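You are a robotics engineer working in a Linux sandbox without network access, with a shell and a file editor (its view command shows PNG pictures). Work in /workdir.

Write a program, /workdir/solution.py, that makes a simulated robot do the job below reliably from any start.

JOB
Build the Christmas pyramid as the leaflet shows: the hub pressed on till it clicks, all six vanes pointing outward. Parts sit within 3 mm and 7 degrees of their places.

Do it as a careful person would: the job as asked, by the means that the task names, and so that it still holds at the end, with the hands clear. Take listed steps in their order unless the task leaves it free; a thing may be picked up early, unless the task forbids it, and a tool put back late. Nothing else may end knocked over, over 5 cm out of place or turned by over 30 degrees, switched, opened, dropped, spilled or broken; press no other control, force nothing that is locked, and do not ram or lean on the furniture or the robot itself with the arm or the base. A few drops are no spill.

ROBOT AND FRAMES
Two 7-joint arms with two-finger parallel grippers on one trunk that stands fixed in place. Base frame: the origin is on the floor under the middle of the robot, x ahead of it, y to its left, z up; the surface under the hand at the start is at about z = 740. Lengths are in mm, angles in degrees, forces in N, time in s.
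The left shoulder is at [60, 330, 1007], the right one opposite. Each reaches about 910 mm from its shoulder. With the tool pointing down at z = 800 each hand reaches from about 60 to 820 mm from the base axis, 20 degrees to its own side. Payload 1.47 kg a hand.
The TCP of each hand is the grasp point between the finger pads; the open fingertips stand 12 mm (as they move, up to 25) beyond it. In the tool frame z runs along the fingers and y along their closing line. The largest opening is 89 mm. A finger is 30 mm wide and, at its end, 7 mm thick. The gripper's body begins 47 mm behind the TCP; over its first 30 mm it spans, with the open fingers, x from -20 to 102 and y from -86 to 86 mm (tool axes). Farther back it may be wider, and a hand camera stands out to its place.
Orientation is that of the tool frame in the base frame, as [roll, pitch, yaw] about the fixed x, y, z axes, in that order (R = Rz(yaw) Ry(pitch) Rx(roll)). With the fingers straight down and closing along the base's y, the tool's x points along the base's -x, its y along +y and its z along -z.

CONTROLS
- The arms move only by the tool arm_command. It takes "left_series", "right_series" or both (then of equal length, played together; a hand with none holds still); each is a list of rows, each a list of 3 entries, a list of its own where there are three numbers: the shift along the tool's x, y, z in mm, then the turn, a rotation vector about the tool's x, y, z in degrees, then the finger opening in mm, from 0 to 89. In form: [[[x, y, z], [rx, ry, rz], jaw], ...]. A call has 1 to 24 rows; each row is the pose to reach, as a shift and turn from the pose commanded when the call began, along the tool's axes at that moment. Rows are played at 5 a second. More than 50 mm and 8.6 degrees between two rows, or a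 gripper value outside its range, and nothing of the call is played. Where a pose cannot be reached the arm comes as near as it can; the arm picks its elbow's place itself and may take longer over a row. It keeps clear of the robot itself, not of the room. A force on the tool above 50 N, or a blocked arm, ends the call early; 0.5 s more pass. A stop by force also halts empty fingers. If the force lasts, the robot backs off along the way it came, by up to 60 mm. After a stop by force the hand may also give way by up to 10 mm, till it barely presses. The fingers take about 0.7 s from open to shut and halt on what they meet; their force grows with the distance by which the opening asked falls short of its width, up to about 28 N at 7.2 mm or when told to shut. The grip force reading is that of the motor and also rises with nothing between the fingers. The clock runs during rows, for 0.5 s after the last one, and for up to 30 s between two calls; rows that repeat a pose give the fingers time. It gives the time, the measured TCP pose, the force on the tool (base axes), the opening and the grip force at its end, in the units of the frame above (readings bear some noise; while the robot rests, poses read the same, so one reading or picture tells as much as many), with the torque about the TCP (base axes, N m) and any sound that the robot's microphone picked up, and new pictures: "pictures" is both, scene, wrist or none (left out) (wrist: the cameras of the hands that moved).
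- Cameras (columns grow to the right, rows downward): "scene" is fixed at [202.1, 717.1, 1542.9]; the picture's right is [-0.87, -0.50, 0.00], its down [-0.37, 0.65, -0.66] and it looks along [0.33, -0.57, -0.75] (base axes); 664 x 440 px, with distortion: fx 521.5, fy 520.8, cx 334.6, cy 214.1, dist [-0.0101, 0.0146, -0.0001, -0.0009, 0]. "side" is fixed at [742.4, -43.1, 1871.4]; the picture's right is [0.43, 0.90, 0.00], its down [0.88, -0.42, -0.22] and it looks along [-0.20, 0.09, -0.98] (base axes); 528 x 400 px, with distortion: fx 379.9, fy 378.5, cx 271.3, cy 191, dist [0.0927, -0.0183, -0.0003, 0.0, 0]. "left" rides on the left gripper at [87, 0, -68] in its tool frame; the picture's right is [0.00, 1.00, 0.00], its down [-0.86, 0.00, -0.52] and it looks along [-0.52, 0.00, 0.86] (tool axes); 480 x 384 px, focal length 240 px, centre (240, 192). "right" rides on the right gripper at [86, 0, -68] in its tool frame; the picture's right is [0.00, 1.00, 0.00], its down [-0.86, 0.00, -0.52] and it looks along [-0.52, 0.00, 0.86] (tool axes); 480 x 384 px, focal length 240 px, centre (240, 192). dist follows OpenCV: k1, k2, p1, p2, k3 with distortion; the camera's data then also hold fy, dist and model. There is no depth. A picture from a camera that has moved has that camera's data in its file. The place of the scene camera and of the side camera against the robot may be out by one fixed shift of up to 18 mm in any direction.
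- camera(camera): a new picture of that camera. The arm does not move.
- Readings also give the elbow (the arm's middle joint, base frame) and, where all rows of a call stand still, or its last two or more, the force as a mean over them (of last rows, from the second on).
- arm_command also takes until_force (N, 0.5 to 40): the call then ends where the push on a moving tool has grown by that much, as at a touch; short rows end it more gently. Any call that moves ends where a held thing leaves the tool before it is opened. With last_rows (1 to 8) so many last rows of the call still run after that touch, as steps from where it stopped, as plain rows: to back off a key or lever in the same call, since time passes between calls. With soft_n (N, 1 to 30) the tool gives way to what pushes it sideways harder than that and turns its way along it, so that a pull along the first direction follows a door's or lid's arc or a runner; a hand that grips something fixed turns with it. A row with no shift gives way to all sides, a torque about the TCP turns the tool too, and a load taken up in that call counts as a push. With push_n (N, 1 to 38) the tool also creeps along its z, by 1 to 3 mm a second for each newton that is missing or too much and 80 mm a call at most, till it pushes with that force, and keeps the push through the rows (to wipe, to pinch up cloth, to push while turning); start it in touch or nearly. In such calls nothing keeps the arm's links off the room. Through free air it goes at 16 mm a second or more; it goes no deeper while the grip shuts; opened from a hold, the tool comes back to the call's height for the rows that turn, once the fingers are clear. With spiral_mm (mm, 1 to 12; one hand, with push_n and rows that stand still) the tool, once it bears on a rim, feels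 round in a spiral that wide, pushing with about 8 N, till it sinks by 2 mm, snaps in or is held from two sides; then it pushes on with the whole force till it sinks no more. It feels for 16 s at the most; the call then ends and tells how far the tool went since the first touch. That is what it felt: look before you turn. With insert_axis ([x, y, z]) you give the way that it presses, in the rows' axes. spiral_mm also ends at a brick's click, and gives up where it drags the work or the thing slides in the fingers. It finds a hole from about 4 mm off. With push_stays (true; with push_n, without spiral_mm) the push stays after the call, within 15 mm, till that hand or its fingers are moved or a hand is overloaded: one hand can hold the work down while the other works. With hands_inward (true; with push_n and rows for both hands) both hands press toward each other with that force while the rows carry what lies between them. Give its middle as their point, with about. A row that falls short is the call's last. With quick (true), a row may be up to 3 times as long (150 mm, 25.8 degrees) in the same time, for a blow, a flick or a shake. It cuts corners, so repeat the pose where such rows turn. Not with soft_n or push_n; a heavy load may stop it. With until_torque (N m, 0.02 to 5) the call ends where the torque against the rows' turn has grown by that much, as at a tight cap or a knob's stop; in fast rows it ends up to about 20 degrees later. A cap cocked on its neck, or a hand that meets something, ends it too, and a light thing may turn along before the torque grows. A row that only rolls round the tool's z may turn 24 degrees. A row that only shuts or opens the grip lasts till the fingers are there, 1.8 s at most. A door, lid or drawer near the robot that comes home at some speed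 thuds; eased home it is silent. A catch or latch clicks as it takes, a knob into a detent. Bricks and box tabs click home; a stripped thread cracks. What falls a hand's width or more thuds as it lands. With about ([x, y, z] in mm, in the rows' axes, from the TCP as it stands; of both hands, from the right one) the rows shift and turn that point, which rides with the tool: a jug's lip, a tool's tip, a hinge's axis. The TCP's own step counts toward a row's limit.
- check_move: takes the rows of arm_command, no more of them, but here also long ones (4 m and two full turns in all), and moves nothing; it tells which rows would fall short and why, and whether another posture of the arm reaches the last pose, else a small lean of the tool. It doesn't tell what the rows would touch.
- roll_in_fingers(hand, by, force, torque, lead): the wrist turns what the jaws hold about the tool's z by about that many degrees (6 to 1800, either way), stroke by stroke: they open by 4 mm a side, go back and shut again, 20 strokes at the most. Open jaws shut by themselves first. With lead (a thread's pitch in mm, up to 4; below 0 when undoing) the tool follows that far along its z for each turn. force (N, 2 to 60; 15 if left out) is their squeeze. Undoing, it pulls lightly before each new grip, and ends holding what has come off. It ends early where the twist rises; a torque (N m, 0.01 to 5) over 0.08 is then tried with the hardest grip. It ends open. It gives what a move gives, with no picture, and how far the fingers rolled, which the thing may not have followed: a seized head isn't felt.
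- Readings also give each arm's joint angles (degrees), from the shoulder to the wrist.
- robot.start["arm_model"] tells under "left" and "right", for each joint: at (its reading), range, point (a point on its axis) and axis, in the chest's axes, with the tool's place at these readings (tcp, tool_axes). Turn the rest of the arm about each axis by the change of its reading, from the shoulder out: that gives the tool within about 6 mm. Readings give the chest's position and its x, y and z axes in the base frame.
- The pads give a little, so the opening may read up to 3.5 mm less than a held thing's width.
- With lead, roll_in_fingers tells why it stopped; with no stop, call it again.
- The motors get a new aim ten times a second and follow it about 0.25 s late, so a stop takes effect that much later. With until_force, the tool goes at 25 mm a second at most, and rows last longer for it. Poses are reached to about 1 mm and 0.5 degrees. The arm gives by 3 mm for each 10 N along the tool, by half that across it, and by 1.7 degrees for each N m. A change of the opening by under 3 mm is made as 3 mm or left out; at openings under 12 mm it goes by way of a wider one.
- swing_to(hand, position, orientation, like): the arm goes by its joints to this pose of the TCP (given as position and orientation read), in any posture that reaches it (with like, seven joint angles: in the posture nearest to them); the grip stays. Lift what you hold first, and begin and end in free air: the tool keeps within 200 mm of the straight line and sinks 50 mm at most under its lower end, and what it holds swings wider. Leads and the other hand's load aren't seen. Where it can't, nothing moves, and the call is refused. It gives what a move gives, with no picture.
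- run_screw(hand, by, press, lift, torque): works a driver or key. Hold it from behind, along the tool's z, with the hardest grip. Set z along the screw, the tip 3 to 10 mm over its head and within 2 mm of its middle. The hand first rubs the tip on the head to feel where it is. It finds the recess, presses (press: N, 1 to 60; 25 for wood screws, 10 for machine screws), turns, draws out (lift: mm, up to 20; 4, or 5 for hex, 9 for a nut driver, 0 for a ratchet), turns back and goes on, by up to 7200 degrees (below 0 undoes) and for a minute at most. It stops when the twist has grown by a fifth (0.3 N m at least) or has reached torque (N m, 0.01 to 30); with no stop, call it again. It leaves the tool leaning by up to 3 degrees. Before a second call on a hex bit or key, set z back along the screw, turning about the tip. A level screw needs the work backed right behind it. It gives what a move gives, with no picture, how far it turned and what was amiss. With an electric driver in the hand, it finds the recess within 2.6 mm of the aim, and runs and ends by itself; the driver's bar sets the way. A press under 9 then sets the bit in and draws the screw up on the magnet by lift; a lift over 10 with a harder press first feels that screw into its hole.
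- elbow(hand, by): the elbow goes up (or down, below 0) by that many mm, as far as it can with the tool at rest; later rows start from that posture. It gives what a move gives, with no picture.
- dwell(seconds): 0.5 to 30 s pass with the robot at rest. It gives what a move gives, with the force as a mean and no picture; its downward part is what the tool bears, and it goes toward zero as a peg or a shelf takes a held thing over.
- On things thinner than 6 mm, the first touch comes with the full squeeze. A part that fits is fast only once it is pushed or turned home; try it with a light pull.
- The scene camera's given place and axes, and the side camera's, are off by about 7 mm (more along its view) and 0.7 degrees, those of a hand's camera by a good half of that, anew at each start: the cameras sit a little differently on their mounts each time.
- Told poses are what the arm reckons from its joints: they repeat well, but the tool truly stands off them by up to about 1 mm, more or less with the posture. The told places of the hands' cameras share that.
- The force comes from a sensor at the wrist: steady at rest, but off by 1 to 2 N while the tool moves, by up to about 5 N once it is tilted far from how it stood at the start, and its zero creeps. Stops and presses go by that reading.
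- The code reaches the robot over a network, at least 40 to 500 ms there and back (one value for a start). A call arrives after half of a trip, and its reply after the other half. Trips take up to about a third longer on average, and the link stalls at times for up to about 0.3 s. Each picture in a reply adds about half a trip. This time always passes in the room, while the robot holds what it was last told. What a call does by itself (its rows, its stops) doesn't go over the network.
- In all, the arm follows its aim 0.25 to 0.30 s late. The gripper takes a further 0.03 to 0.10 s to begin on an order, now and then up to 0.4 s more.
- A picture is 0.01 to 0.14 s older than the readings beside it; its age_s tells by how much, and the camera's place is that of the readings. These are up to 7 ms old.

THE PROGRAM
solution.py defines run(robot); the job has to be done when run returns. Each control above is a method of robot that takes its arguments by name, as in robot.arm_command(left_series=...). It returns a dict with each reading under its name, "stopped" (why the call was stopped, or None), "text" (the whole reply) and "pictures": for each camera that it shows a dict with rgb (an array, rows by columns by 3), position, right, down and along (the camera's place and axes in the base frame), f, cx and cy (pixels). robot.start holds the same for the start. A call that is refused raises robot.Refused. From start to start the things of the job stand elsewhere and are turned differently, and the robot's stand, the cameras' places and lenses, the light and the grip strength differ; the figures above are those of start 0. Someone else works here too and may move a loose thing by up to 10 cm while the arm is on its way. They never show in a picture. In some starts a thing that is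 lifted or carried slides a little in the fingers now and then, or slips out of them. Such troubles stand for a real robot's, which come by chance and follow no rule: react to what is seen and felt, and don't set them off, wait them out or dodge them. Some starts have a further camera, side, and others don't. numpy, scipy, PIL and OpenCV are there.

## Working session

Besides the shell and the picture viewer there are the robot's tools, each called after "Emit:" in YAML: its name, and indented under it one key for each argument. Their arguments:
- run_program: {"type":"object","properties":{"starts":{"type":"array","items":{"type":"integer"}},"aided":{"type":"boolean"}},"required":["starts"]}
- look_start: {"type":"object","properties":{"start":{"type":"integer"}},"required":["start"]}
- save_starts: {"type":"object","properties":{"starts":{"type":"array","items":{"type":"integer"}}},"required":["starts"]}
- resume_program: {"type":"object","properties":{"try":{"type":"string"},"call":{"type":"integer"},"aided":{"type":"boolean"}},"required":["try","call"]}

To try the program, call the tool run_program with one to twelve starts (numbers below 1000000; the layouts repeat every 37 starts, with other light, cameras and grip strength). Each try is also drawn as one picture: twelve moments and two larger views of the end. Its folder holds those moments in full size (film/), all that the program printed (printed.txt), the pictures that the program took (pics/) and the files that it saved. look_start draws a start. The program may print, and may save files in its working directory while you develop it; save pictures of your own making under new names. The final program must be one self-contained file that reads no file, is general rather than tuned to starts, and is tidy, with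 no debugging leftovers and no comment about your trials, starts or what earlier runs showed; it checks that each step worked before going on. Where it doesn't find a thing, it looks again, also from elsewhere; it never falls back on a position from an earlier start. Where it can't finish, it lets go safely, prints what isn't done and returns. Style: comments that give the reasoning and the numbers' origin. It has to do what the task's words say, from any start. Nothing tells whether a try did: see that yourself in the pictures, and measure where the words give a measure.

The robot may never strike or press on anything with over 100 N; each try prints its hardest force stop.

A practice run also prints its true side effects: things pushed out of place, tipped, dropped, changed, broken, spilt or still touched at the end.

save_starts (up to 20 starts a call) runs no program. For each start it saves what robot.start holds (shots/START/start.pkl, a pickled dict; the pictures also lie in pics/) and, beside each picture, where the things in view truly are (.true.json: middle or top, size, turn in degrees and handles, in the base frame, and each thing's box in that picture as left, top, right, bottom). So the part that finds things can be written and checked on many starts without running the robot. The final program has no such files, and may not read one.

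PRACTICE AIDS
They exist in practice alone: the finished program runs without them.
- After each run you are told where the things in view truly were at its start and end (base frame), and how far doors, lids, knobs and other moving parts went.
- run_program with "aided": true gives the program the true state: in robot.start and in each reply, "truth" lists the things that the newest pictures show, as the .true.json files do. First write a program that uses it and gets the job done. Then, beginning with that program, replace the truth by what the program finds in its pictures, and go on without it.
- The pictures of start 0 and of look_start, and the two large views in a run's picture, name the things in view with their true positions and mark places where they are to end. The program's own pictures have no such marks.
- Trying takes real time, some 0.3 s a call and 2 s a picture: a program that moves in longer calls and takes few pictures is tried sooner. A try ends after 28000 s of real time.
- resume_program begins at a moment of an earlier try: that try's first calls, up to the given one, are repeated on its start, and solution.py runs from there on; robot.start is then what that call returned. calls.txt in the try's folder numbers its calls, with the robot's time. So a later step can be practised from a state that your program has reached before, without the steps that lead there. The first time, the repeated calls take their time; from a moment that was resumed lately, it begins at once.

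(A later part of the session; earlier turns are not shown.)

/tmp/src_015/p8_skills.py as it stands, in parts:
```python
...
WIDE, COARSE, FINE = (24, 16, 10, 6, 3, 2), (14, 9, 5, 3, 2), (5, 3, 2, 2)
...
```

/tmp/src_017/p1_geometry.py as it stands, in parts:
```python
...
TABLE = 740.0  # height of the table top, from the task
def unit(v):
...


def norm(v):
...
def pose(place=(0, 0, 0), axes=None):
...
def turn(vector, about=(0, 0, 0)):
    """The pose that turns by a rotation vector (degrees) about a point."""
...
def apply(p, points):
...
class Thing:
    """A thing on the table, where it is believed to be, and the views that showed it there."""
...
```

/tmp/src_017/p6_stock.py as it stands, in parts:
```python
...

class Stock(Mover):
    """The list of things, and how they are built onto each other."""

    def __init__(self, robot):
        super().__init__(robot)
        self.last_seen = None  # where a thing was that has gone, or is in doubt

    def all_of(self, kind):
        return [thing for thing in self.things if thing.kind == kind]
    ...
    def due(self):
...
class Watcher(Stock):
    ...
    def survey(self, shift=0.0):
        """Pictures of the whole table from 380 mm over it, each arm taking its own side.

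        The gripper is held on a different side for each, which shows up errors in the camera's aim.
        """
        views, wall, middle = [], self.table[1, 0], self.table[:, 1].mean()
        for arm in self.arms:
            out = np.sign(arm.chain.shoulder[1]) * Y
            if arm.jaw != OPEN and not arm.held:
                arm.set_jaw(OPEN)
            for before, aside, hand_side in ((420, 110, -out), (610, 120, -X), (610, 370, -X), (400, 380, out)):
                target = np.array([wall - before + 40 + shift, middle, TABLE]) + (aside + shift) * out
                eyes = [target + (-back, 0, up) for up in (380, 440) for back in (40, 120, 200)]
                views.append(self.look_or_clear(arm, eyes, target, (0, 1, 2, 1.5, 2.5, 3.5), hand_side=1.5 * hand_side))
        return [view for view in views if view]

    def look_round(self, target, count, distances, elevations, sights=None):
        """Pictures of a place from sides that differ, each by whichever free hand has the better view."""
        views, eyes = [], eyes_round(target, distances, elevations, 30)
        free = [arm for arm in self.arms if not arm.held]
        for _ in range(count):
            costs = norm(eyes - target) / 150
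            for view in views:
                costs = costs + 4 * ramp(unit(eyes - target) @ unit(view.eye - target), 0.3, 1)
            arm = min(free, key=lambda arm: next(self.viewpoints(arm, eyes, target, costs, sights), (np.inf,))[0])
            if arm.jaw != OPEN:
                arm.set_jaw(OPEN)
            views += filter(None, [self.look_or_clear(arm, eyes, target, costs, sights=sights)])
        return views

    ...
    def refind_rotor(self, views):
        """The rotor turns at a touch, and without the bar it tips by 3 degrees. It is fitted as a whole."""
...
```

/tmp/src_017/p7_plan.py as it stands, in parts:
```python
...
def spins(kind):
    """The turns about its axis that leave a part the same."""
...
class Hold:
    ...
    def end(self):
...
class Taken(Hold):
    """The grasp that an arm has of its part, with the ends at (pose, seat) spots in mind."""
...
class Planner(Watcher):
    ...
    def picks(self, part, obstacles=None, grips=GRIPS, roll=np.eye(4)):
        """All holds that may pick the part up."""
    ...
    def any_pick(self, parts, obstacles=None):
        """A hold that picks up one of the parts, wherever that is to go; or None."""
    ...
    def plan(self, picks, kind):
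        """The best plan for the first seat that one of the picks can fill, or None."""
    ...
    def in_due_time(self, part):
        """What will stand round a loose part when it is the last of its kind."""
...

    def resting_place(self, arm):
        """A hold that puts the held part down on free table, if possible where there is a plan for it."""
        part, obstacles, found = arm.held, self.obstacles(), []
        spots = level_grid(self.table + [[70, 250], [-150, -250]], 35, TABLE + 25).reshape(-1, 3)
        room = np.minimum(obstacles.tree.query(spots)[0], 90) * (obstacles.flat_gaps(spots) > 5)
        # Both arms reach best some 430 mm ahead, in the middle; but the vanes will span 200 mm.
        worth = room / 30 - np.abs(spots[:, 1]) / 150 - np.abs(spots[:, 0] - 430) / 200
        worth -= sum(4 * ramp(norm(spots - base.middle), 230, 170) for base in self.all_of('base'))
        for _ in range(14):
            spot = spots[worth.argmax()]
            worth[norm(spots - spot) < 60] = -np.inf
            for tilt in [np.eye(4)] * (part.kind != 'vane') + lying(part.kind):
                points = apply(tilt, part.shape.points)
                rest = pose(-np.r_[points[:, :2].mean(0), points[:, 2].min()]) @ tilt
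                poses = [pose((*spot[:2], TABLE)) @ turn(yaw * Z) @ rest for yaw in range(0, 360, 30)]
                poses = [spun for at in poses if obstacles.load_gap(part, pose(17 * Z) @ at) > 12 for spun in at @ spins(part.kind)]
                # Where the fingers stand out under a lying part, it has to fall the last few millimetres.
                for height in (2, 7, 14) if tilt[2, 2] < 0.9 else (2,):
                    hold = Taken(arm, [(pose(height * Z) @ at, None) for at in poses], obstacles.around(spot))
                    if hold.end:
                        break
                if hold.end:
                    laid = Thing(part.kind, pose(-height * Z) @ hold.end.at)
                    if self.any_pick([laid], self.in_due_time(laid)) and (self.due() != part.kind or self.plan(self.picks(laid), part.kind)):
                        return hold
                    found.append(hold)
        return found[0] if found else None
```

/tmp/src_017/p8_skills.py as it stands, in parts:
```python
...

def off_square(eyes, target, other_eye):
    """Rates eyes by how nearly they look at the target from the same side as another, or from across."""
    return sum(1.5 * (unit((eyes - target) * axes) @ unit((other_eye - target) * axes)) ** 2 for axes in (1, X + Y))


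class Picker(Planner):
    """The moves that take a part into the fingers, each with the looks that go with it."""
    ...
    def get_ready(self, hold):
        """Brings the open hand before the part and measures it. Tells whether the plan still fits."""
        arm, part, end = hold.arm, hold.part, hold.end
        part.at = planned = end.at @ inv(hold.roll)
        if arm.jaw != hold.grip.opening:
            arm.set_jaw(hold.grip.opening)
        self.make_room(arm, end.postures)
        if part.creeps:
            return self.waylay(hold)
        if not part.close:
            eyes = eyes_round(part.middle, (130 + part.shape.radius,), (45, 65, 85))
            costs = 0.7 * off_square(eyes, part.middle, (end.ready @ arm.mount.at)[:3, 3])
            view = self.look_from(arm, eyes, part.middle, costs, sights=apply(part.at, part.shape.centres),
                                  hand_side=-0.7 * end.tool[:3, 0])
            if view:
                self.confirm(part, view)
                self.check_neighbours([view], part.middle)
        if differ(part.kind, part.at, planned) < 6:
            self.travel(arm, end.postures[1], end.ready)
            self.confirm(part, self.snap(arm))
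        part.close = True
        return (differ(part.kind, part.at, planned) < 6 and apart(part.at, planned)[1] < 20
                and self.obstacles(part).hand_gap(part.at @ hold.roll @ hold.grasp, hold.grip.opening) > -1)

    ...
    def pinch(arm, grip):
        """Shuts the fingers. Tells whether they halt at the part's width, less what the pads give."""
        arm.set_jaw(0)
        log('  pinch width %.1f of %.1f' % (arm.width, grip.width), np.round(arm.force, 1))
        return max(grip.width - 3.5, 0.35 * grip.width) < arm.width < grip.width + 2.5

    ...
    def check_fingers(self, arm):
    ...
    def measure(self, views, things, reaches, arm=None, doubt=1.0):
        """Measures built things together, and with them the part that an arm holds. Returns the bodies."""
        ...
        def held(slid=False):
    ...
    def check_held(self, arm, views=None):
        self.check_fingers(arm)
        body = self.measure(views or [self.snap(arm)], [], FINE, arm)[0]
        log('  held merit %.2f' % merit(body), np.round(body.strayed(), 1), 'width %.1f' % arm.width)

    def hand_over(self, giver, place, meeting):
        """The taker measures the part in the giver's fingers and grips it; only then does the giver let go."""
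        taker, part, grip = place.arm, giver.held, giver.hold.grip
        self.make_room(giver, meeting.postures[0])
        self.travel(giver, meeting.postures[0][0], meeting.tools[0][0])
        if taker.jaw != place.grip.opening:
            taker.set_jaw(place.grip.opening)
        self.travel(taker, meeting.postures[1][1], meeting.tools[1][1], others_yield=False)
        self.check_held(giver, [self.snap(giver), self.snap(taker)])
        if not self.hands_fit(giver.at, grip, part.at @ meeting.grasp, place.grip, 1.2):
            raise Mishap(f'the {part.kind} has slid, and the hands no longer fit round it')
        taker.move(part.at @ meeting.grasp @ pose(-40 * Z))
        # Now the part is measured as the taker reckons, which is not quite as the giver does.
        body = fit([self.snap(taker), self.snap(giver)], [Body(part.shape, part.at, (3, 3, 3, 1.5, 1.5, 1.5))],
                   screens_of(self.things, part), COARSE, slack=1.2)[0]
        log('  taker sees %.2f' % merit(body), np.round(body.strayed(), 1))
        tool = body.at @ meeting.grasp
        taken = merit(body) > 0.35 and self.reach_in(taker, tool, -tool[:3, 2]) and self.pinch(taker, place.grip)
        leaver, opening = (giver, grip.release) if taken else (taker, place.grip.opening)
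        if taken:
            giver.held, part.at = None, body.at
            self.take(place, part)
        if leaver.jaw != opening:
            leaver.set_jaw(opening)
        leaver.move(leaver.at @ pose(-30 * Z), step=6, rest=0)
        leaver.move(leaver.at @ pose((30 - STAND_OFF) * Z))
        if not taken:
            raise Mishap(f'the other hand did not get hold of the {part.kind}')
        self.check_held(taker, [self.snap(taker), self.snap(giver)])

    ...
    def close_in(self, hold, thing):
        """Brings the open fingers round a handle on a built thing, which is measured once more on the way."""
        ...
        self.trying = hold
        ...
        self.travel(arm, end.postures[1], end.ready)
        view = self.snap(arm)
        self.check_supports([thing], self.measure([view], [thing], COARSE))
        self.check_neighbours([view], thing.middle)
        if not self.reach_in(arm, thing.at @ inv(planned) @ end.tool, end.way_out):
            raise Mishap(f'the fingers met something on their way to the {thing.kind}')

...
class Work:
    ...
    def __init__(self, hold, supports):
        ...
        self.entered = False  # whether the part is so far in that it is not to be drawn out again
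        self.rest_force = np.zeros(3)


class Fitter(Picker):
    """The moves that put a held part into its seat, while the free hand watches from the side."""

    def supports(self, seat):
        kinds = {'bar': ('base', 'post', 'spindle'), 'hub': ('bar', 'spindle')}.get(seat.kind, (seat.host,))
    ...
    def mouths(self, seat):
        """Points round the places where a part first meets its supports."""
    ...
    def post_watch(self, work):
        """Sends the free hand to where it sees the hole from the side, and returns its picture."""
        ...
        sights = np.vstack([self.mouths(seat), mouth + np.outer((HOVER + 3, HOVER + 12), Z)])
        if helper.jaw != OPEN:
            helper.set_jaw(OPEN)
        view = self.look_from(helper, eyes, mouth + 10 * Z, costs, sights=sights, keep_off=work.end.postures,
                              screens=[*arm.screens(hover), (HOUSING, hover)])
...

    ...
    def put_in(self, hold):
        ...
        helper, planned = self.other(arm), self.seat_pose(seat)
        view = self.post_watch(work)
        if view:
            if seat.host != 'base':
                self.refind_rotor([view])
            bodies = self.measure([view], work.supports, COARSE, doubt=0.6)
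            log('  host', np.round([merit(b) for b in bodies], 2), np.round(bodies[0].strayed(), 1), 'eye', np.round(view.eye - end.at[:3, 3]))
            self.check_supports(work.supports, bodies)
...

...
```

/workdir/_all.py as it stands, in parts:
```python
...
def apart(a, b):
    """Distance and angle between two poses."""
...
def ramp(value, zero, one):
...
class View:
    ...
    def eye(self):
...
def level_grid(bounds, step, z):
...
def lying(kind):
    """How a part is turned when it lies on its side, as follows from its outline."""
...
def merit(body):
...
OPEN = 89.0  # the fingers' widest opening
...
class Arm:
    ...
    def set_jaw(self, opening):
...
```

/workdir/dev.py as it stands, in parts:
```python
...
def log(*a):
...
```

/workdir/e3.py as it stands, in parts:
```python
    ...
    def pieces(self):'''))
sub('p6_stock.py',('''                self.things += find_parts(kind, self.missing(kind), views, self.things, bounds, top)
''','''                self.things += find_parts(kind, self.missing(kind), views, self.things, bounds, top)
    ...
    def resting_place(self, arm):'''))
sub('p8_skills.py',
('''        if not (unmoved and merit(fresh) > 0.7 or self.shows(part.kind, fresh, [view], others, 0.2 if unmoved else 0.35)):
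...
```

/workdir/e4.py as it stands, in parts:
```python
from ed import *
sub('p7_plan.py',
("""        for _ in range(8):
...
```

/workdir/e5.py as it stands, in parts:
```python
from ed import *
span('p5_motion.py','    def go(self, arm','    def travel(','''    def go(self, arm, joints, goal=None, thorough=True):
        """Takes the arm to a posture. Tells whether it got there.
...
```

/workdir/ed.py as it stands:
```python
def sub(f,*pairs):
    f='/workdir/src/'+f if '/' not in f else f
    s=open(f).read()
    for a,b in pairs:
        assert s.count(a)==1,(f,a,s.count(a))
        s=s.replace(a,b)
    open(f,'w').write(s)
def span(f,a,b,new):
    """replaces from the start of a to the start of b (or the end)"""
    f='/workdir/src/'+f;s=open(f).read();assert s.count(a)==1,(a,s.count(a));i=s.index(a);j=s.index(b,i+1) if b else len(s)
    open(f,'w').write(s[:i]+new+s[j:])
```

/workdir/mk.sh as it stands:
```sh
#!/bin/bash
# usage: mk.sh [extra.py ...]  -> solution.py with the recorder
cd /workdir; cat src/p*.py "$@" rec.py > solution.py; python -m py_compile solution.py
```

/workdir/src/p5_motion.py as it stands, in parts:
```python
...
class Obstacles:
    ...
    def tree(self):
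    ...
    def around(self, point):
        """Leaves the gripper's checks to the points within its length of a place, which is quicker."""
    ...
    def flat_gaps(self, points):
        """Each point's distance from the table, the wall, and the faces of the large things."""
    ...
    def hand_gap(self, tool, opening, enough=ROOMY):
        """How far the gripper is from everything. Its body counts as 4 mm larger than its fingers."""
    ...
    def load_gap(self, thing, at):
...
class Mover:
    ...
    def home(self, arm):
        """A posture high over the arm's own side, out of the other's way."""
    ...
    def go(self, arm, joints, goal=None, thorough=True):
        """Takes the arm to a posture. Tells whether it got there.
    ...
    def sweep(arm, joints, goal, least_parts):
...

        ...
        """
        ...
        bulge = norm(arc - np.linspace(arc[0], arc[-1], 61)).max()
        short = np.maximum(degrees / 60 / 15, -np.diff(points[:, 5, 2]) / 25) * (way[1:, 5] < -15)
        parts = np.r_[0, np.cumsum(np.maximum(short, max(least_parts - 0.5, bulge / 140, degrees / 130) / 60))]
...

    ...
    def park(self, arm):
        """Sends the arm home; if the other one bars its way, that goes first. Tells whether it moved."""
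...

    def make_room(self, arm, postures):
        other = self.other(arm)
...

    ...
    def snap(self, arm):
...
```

```bash
cd /workdir && export OMP_NUM_THREADS=1 OPENBLAS_NUM_THREADS=1 && grep -n "^def pose" -A8 src/p1_geometry.py; grep -n "^def lying" -A14 src/*.py | cut -d- -f3- | cut -c1-150; cat > e7.py <<'E'
from ed import *
sub('p5_motion.py',
("(way[1:, 5] < -15)","(way[1:, 5] < -5)"),
("""    def make_room(self, arm, postures):""",'''    def preset(self, arm, opening):
        """Sets the opening of empty fingers. Where they might meet something on the way, the hand first goes home."""
        if arm.jaw != opening:
            obstacles = self.obstacles()
            gaps = [obstacles.hand_gap(arm.at, width) for width in np.linspace(arm.width, opening, 7)]
            if min(gaps) < min(gaps[0] - 1, 5):
                log('  preset parks', np.round(gaps))
                self.park(arm)
            arm.set_jaw(opening)

    def make_room(self, arm, postures):'''))
off='''def off_square(eyes, target, other_eye):
    """Rates eyes by how nearly they look at the target from the same side as another, or from across."""
    return sum(1.5 * (unit((eyes - target) * axes) @ unit((other_eye - target) * axes)) ** 2 for axes in (1, X + Y))


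'''
sub('p6_stock.py',
("class Stock(Mover):",off+"class Stock(Mover):"),
("""            if arm.jaw != OPEN and not arm.held:
                arm.set_jaw(OPEN)
""","""            if not arm.held:
                self.preset(arm, OPEN)
"""),
("""            costs = norm(eyes - target) / 150
""","""            costs = norm(eyes - target) / 150 + sum(off_square(eyes, target, view.eye) for view in views[-1:])
"""),
("""            if arm.jaw != OPEN:
                arm.set_jaw(OPEN)
""","""            self.preset(arm, OPEN)
"""))
sub('p8_skills.py',
(off,""),
("""        if arm.jaw != hold.grip.opening:
            arm.set_jaw(hold.grip.opening)
        self.make_room(arm, end.postures)
        if part.creeps:""","""        self.preset(arm, hold.grip.opening)
        self.make_room(arm, end.postures)
        if part.creeps:"""),
("""            costs = 0.7 * off_square(eyes, part.middle, (end.ready @ arm.mount.at)[:3, 3])
""","""            # Seen end on, a part shows little of itself.
            costs = (0.7 * off_square(eyes, part.middle, (end.ready @ arm.mount.at)[:3, 3])
                     + 3 * ramp(np.abs(unit(eyes - part.middle) @ part.at[:3, 2]), 0.88, 1))
"""),
("""        if taker.jaw != place.grip.opening:
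            taker.set_jaw(place.grip.opening)
""","""        self.preset(taker, place.grip.opening)
"""),
("""        arm.set_jaw(0)
        self.make_room(arm, postures)""","""        self.preset(arm, 0)
        self.make_room(arm, postures)"""),
("""        if arm.jaw != hold.grip.opening:
            arm.set_jaw(hold.grip.opening)
""","""        self.preset(arm, hold.grip.opening)
"""),
("""        if helper.jaw != OPEN:
            helper.set_jaw(OPEN)
""","""        self.preset(helper, OPEN)
"""),
("""'width %.1f' % arm.width)

""","""'width %.1f' % arm.width)
        if merit(body) < 0.3:
            # A stop halts empty fingers, so they are told once more to shut.
            arm.set_jaw(0)
            self.check_fingers(arm)

"""),
("""        self.rest_force = np.zeros(3)
""",'''        self.rest_force = np.zeros(3)

    def keep(self, view):
        """Keeps a view of the supports for later; of the part it tells nothing once that has moved on."""
        view.earlier, view.screens = True, [*view.screens, (self.part.shape, self.part.at)]
        self.earlier.append(view)
'''),
("""                    view = self.snap(arm)
                    view.earlier, view.screens = True, [*view.screens, (work.part.shape, work.part.at)]
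                    work.earlier.append(view)
        if work.earlier:
""","""                    work.keep(self.snap(arm))
        if arm.at is not top:
"""),
("""        view = self.post_watch(work)
        if view:
            if seat.host != 'base':
                self.refind_rotor([view])
            bodies = self.measure([view], work.supports, COARSE, doubt=0.6)
""","""        if seat.kind == 'bar' or self.failed:
            # The bar will hide the rod from its hand, and one view from the side leaves the rod's lean open.
            for view in self.look_round(planned[:3, 3] + seat.depth / 2 * Z, 2, (170, 230), (20, 35, 50), self.mouths(seat)):
                work.keep(view)
        view = self.post_watch(work)
        if view:
            if seat.host != 'base':
                self.refind_rotor([view, *work.earlier])
            bodies = self.measure([view, *work.earlier], work.supports, COARSE, doubt=0.6)
"""))
span('p7_plan.py','    def resting_place(self, arm):',None,'''    def free_spots(self, obstacles):
        """Yields places on the table that have room round them, the handiest first."""
        spots = level_grid(self.table + [[70, 250], [-150, -250]], 35, TABLE + 25).reshape(-1, 3)
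        room = np.minimum(obstacles.tree.query(spots)[0], 90) * (obstacles.flat_gaps(spots) > 5)
        # Both arms reach best some 430 mm ahead, in the middle; but the vanes will span 200 mm.
        worth = room / 30 - np.abs(spots[:, 1]) / 150 - np.abs(spots[:, 0] - 430) / 200
        worth -= sum(4 * ramp(norm(spots - base.middle), 230, 170) for base in self.all_of('base'))
        for _ in range(14):
            spot = spots[worth.argmax()]
            worth[norm(spots - spot) < 60] = -np.inf
            yield spot

    def lowerings(self, arm, tilts):
        """Yields holds that put the held part on the table in one of the tilts, each with the part as it will lie."""
        part, obstacles = arm.held, self.obstacles()
        for spot, tilt in itertools.product(self.free_spots(obstacles), tilts):
            points = apply(tilt, part.shape.points)
            rest = pose(-np.r_[points[:, :2].mean(0), points[:, 2].min()]) @ tilt
            poses = [pose((*spot[:2], TABLE)) @ turn(yaw * Z) @ rest for yaw in range(0, 360, 30)]
            poses = [spun for at in poses if obstacles.load_gap(part, pose(17 * Z) @ at) > 12 for spun in at @ spins(part.kind)]
            # Where the fingers stand out under a lying part, it has to fall the last few millimetres.
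            for height in (2, 7, 14) if tilt[2, 2] < 0.9 else (2,):
                hold = Taken(arm, [(pose(height * Z) @ at, None) for at in poses], obstacles.around(spot))
                if hold.end:
                    yield hold, Thing(part.kind, pose(-height * Z) @ hold.end.at)
                    break

    def resting_place(self, arm):
        """A hold that puts the held part down on free table, if possible where there is a plan for it."""
        kind, first = arm.held.kind, None
        for hold, laid in self.lowerings(arm, lying(kind) if kind == 'vane' else [np.eye(4), *lying(kind)]):
            if self.any_pick([laid], self.in_due_time(laid)) and (self.due() != kind or self.plan(self.picks(laid), kind)):
                return hold
            first = first or hold
        # As a last resort the fingers point downward, and the part topples as it is let go.
        hanging = [turn(lean * Y) @ turn(180 * X) @ arm.in_hand for lean in (0, 35, -35)]
        return first or next((hold for hold, _ in self.lowerings(arm, hanging)), None)
''')
E
python e7.py; grep -n "set_jaw" src/*.py | cut -c1-120; cat smoke.py | head -70
```

```text
27:def pose(place=(0, 0, 0), axes=None):
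28-    out = np.eye(4)
29-    out[:3, 3] = place
30-    if axes is not None:
31-        out[:3, :3] = axes
32-    return out
33-
34-
35-def turn(vector, about=(0, 0, 0)):
src/p3b_search.py:101:def lying(kind):
    """How a part is turned when it lies on its side, as follows from its outline."""
    if kind == 'vane':
        return [turn(-7 * Y) @ turn(roll * X) for roll in (-86, 94)]
    return [turn({'fir': 95, 'spindle': 107}.get(kind, 90) * X)]


@lru_cache(maxsize=None)
def attitudes(kind):
    """Orientations to try for a part: upright ones, lying ones, and random ones for all the rest."""
    yaws = [turn(yaw * Z) for yaw in range(0, 360, 8)]
    return (np.array(yaws[:1 if PERIOD[kind] < 180 else None])[:, :3, :3],
            np.array([yaw @ rest for yaw in yaws for rest in lying(kind)])[:, :3, :3],
            Rotation.random(2000 if kind == 'vane' else 200, random_state=0).as_matrix())

src/p4_arm.py:197:    def set_jaw(self, opening):
src/p5_motion.py:254:            arm.set_jaw(opening)
src/p8_skills.py:132:        arm.set_jaw(0)
src/p8_skills.py:161:        arm.set_jaw(opening)
src/p8_skills.py:223:            arm.set_jaw(0)
src/p8_skills.py:248:            leaver.set_jaw(opening)
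"""runs the whole control flow on a world with perfect vision and a kinematic robot"""
from t5 import *
import dev,traceback
def fit_(views,bodies,*a,**k):
    for b in bodies: b.support,b.length,b.covariance=0.95,600.,np.eye(6)*.01
    return bodies
dev.fit=fit_;dev.coloured=lambda *a,**k:1.;dev.find_parts=lambda *a,**k:[];dev.find_slab=lambda *a,**k:None
class Sim(Fake):
    clicks=True
    def arm_command(s,**k):
        r=super().arm_command(**k);m=s.m
        for a in m.arms:
            if a.side+"_series" in k and a.jaw==0 and (a.held or m.trying): s.state[a.side+'_width']=(a.hold if a.held else m.trying).grip.width
        r=dict(s.state);f=sys._getframe(1);names=[]
        while f: names.append(f.f_code.co_name);f=f.f_back
        if 'press_home' in names and (s.clicks or 'tamp' in names): r['heard']='snap'
        return r
    def dwell(s,seconds): s.t+=seconds;s.n+=1;return dict(s.state)
def prepare(i):
    m=world(i);s=Sim(m.robot.start);s.m=m;m.robot=s
    for a in m.arms: a.robot=s;a.read(s.state)
    return m,s
if __name__=='__main__':
  for i in sys.argv[1:]:
    m,s=prepare(int(i.rstrip('tv')));s.clicks='t' not in i;t0=time.time();out=[]
    dev.log=lambda *a:out.append(' '.join(map(str,a))) if 'v' in i or str(a[0]).strip() in('MISHAP','rescue','drag','tamp','lay_down at','search') else None
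    dev.print=lambda *a:None
    try: done=m.build();m.finish()
    except Exception: traceback.print_exc();done='CRASH'
    print(i,done,m.undone(),'t %.0f cpu %.0f'%(s.t,time.time()-t0),'|'.join(x[:50] for x in out[:14]),flush=True)
```

```bash
cd /workdir && export OMP_NUM_THREADS=1 OPENBLAS_NUM_THREADS=1 && python - <<'E'
from ed import *
sub('p8_skills.py',("        if arm.at is not top:\n","        if apart(arm.at, top)[0] > 1:\n"))
E
cat t4.py | head -40; (timeout 550 python smoke.py 1 3 7 > /tmp/s1.txt 2>&1 &); timeout 550 python smoke.py 18 25 5t > /tmp/s2.txt 2>&1; sleep 20; cat /tmp/s1.txt /tmp/s2.txt | cut -c1-400
```

```text
from rp import *
K={'pyramid base':'base','platter spindle':'spindle','little fir':'fir','turned post':'post','red bridge bar':'bar','red candle':'candle','wooden vane':'vane'}
ims=[]
for run in sorted(glob.glob('runs/'+sys.argv[1]+'*'))[int(sys.argv[2]):int(sys.argv[3])]:
    run=run[5:];i=int(run[9:])%37;m,vs=views_of(run);vs=list(vs.values())[:10];t0=time.time();TRACE.clear()
    m.table=find_table(vs);m.find_slabs(vs);m.fit_mounts(vs,m.things[1:],(6,4,3,2,2));m.find_missing(vs,m.table)
    print(run,'%.0fs'%(time.time()-t0),{k:m.missing(k) for k in (*SLABS,*ORDER) if m.missing(k)},end=' ')
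    for k in K.values():
        tr=[t for t in truth(i) if K[t['name']]==k];f=m.all_of(k)
        def c(t): return apply(t.at,(36.7,0,24) if k=='vane' else (0,0,36) if k=='candle' else (0,0,20) if k=='base' else t.shape.middle)
        o=[]
        for u in tr:
            if f: t=min(f,key=lambda t:norm(c(t)-u['centre']));o.append('%.1f'%norm(c(t)-u['centre'])+('/T%d'%(t.tilt-u['tilt']) if abs(t.tilt-u['tilt'])>4 else ''))
        print(k,*o,end=' | ')
    print('hub tilt',[round(t.tilt) for t in m.all_of('hub')],np.round([x[1] for x in TRACE if len(x)==2],2))
    pickle.dump(dict(things=[(t.kind,t.at) for t in m.things],table=m.table),open(f'worlds/{i}.pkl','wb'))
1 True [] t 1714 cpu 92 rescue vane rw9l-50t37(1.3,1.6) [873. -43. 751.]|  lay_down at [ 640. -306.  750.]|drag [-90.   0.   0.] rw20l-15t15(0.3,0.9)|search [] [627.5  -40.83 760.9 ]
/workdir/_all.py:1343: UserWarning: Gimbal lock detected. Setting third angle to zero since it is not possible to uniquely determine all angles.
  if not self.sweep(arm, leg, goal if leg is way[-1] else None, 3 if attempt else 1):
/workdir/_all.py:1124: UserWarning: Gimbal lock detected. Setting third angle to zero since it is not possible to uniquely determine all angles.
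  self.read(self.robot.swing_to(
/workdir/smoke.py:11: UserWarning: Gimbal lock detected. Setting third angle to zero since it is not possible to uniquely determine all angles.
  r=super().arm_command(**k);m=s.m
3 True [] t 1668 cpu 102 drag [-25.   0.   0.] rw20l-30t30(0.2,0.9)|search [] [620.32  12.13 760.9 ]
7 True [] t 1563 cpu 95 
18 True [] t 1700 cpu 105 rescue vane rw9l-130t44(1.2,2.0) [ 784. -121.  751|  lay_down at [433. -60. 745.]|drag [-45.   0.   0.] lw20l30t30(0.3,1.4)|search [] [632.62  76.41 760.9 ]
25 True [] t 1688 cpu 179 search ['spindle'] None
/workdir/_all.py:1343: UserWarning: Gimbal lock detected. Setting third angle to zero since it is not possible to uniquely determine all angles.
  if not self.sweep(arm, leg, goal if leg is way[-1] else None, 3 if attempt else 1):
/workdir/_all.py:1124: UserWarning: Gimbal lock detected. Setting third angle to zero since it is not possible to uniquely determine all angles.
  self.read(self.robot.swing_to(
/workdir/smoke.py:11: UserWarning: Gimbal lock detected. Setting third angle to zero since it is not possible to uniquely determine all angles.
  r=super().arm_command(**k);m=s.m
5t True [] t 1600 cpu 127 search ['fir'] None|tamp rw15l0t0(0.7,0.1)
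```

```bash
cd /workdir && export OMP_NUM_THREADS=1 OPENBLAS_NUM_THREADS=1 && cp -r worlds /tmp/worlds_bak; (python t4.py 017 0 6 > /tmp/s1.txt 2>&1 &) ; python t4.py 017 6 12 > /tmp/s2.txt 2>&1; sleep 15; cat /tmp/s1.txt /tmp/s2.txt | sed -E 's/\| fir.*//' | cut -c1-150; ./mk.sh && rm -rf /tmp/src_021 && cp -r src /tmp/src_021
```

```text
017_start1 12s {} base 0.7 | spindle 1.5 
017_start16 13s {} base 0.8 | spindle 0.8 
017_start18 12s {} base 0.8 | spindle 0.9 
017_start25 16s {} base 0.5 | spindle 12.8 
017_start3 16s {} base 0.1 | spindle 1.2 
017_start30 22s {} base 0.5 | spindle 53.7 
017_start31 13s {} base 0.3 | spindle 0.7 
017_start32 15s {} base 0.7 | spindle 1.5 
017_start33 12s {} base 0.9 | spindle 1.5 
017_start34 14s {} base 0.7 | spindle 1.0 
017_start35 11s {} base 1.4 | spindle 1.2 
017_start36 12s {} base 0.8 | spindle 0.5 
```

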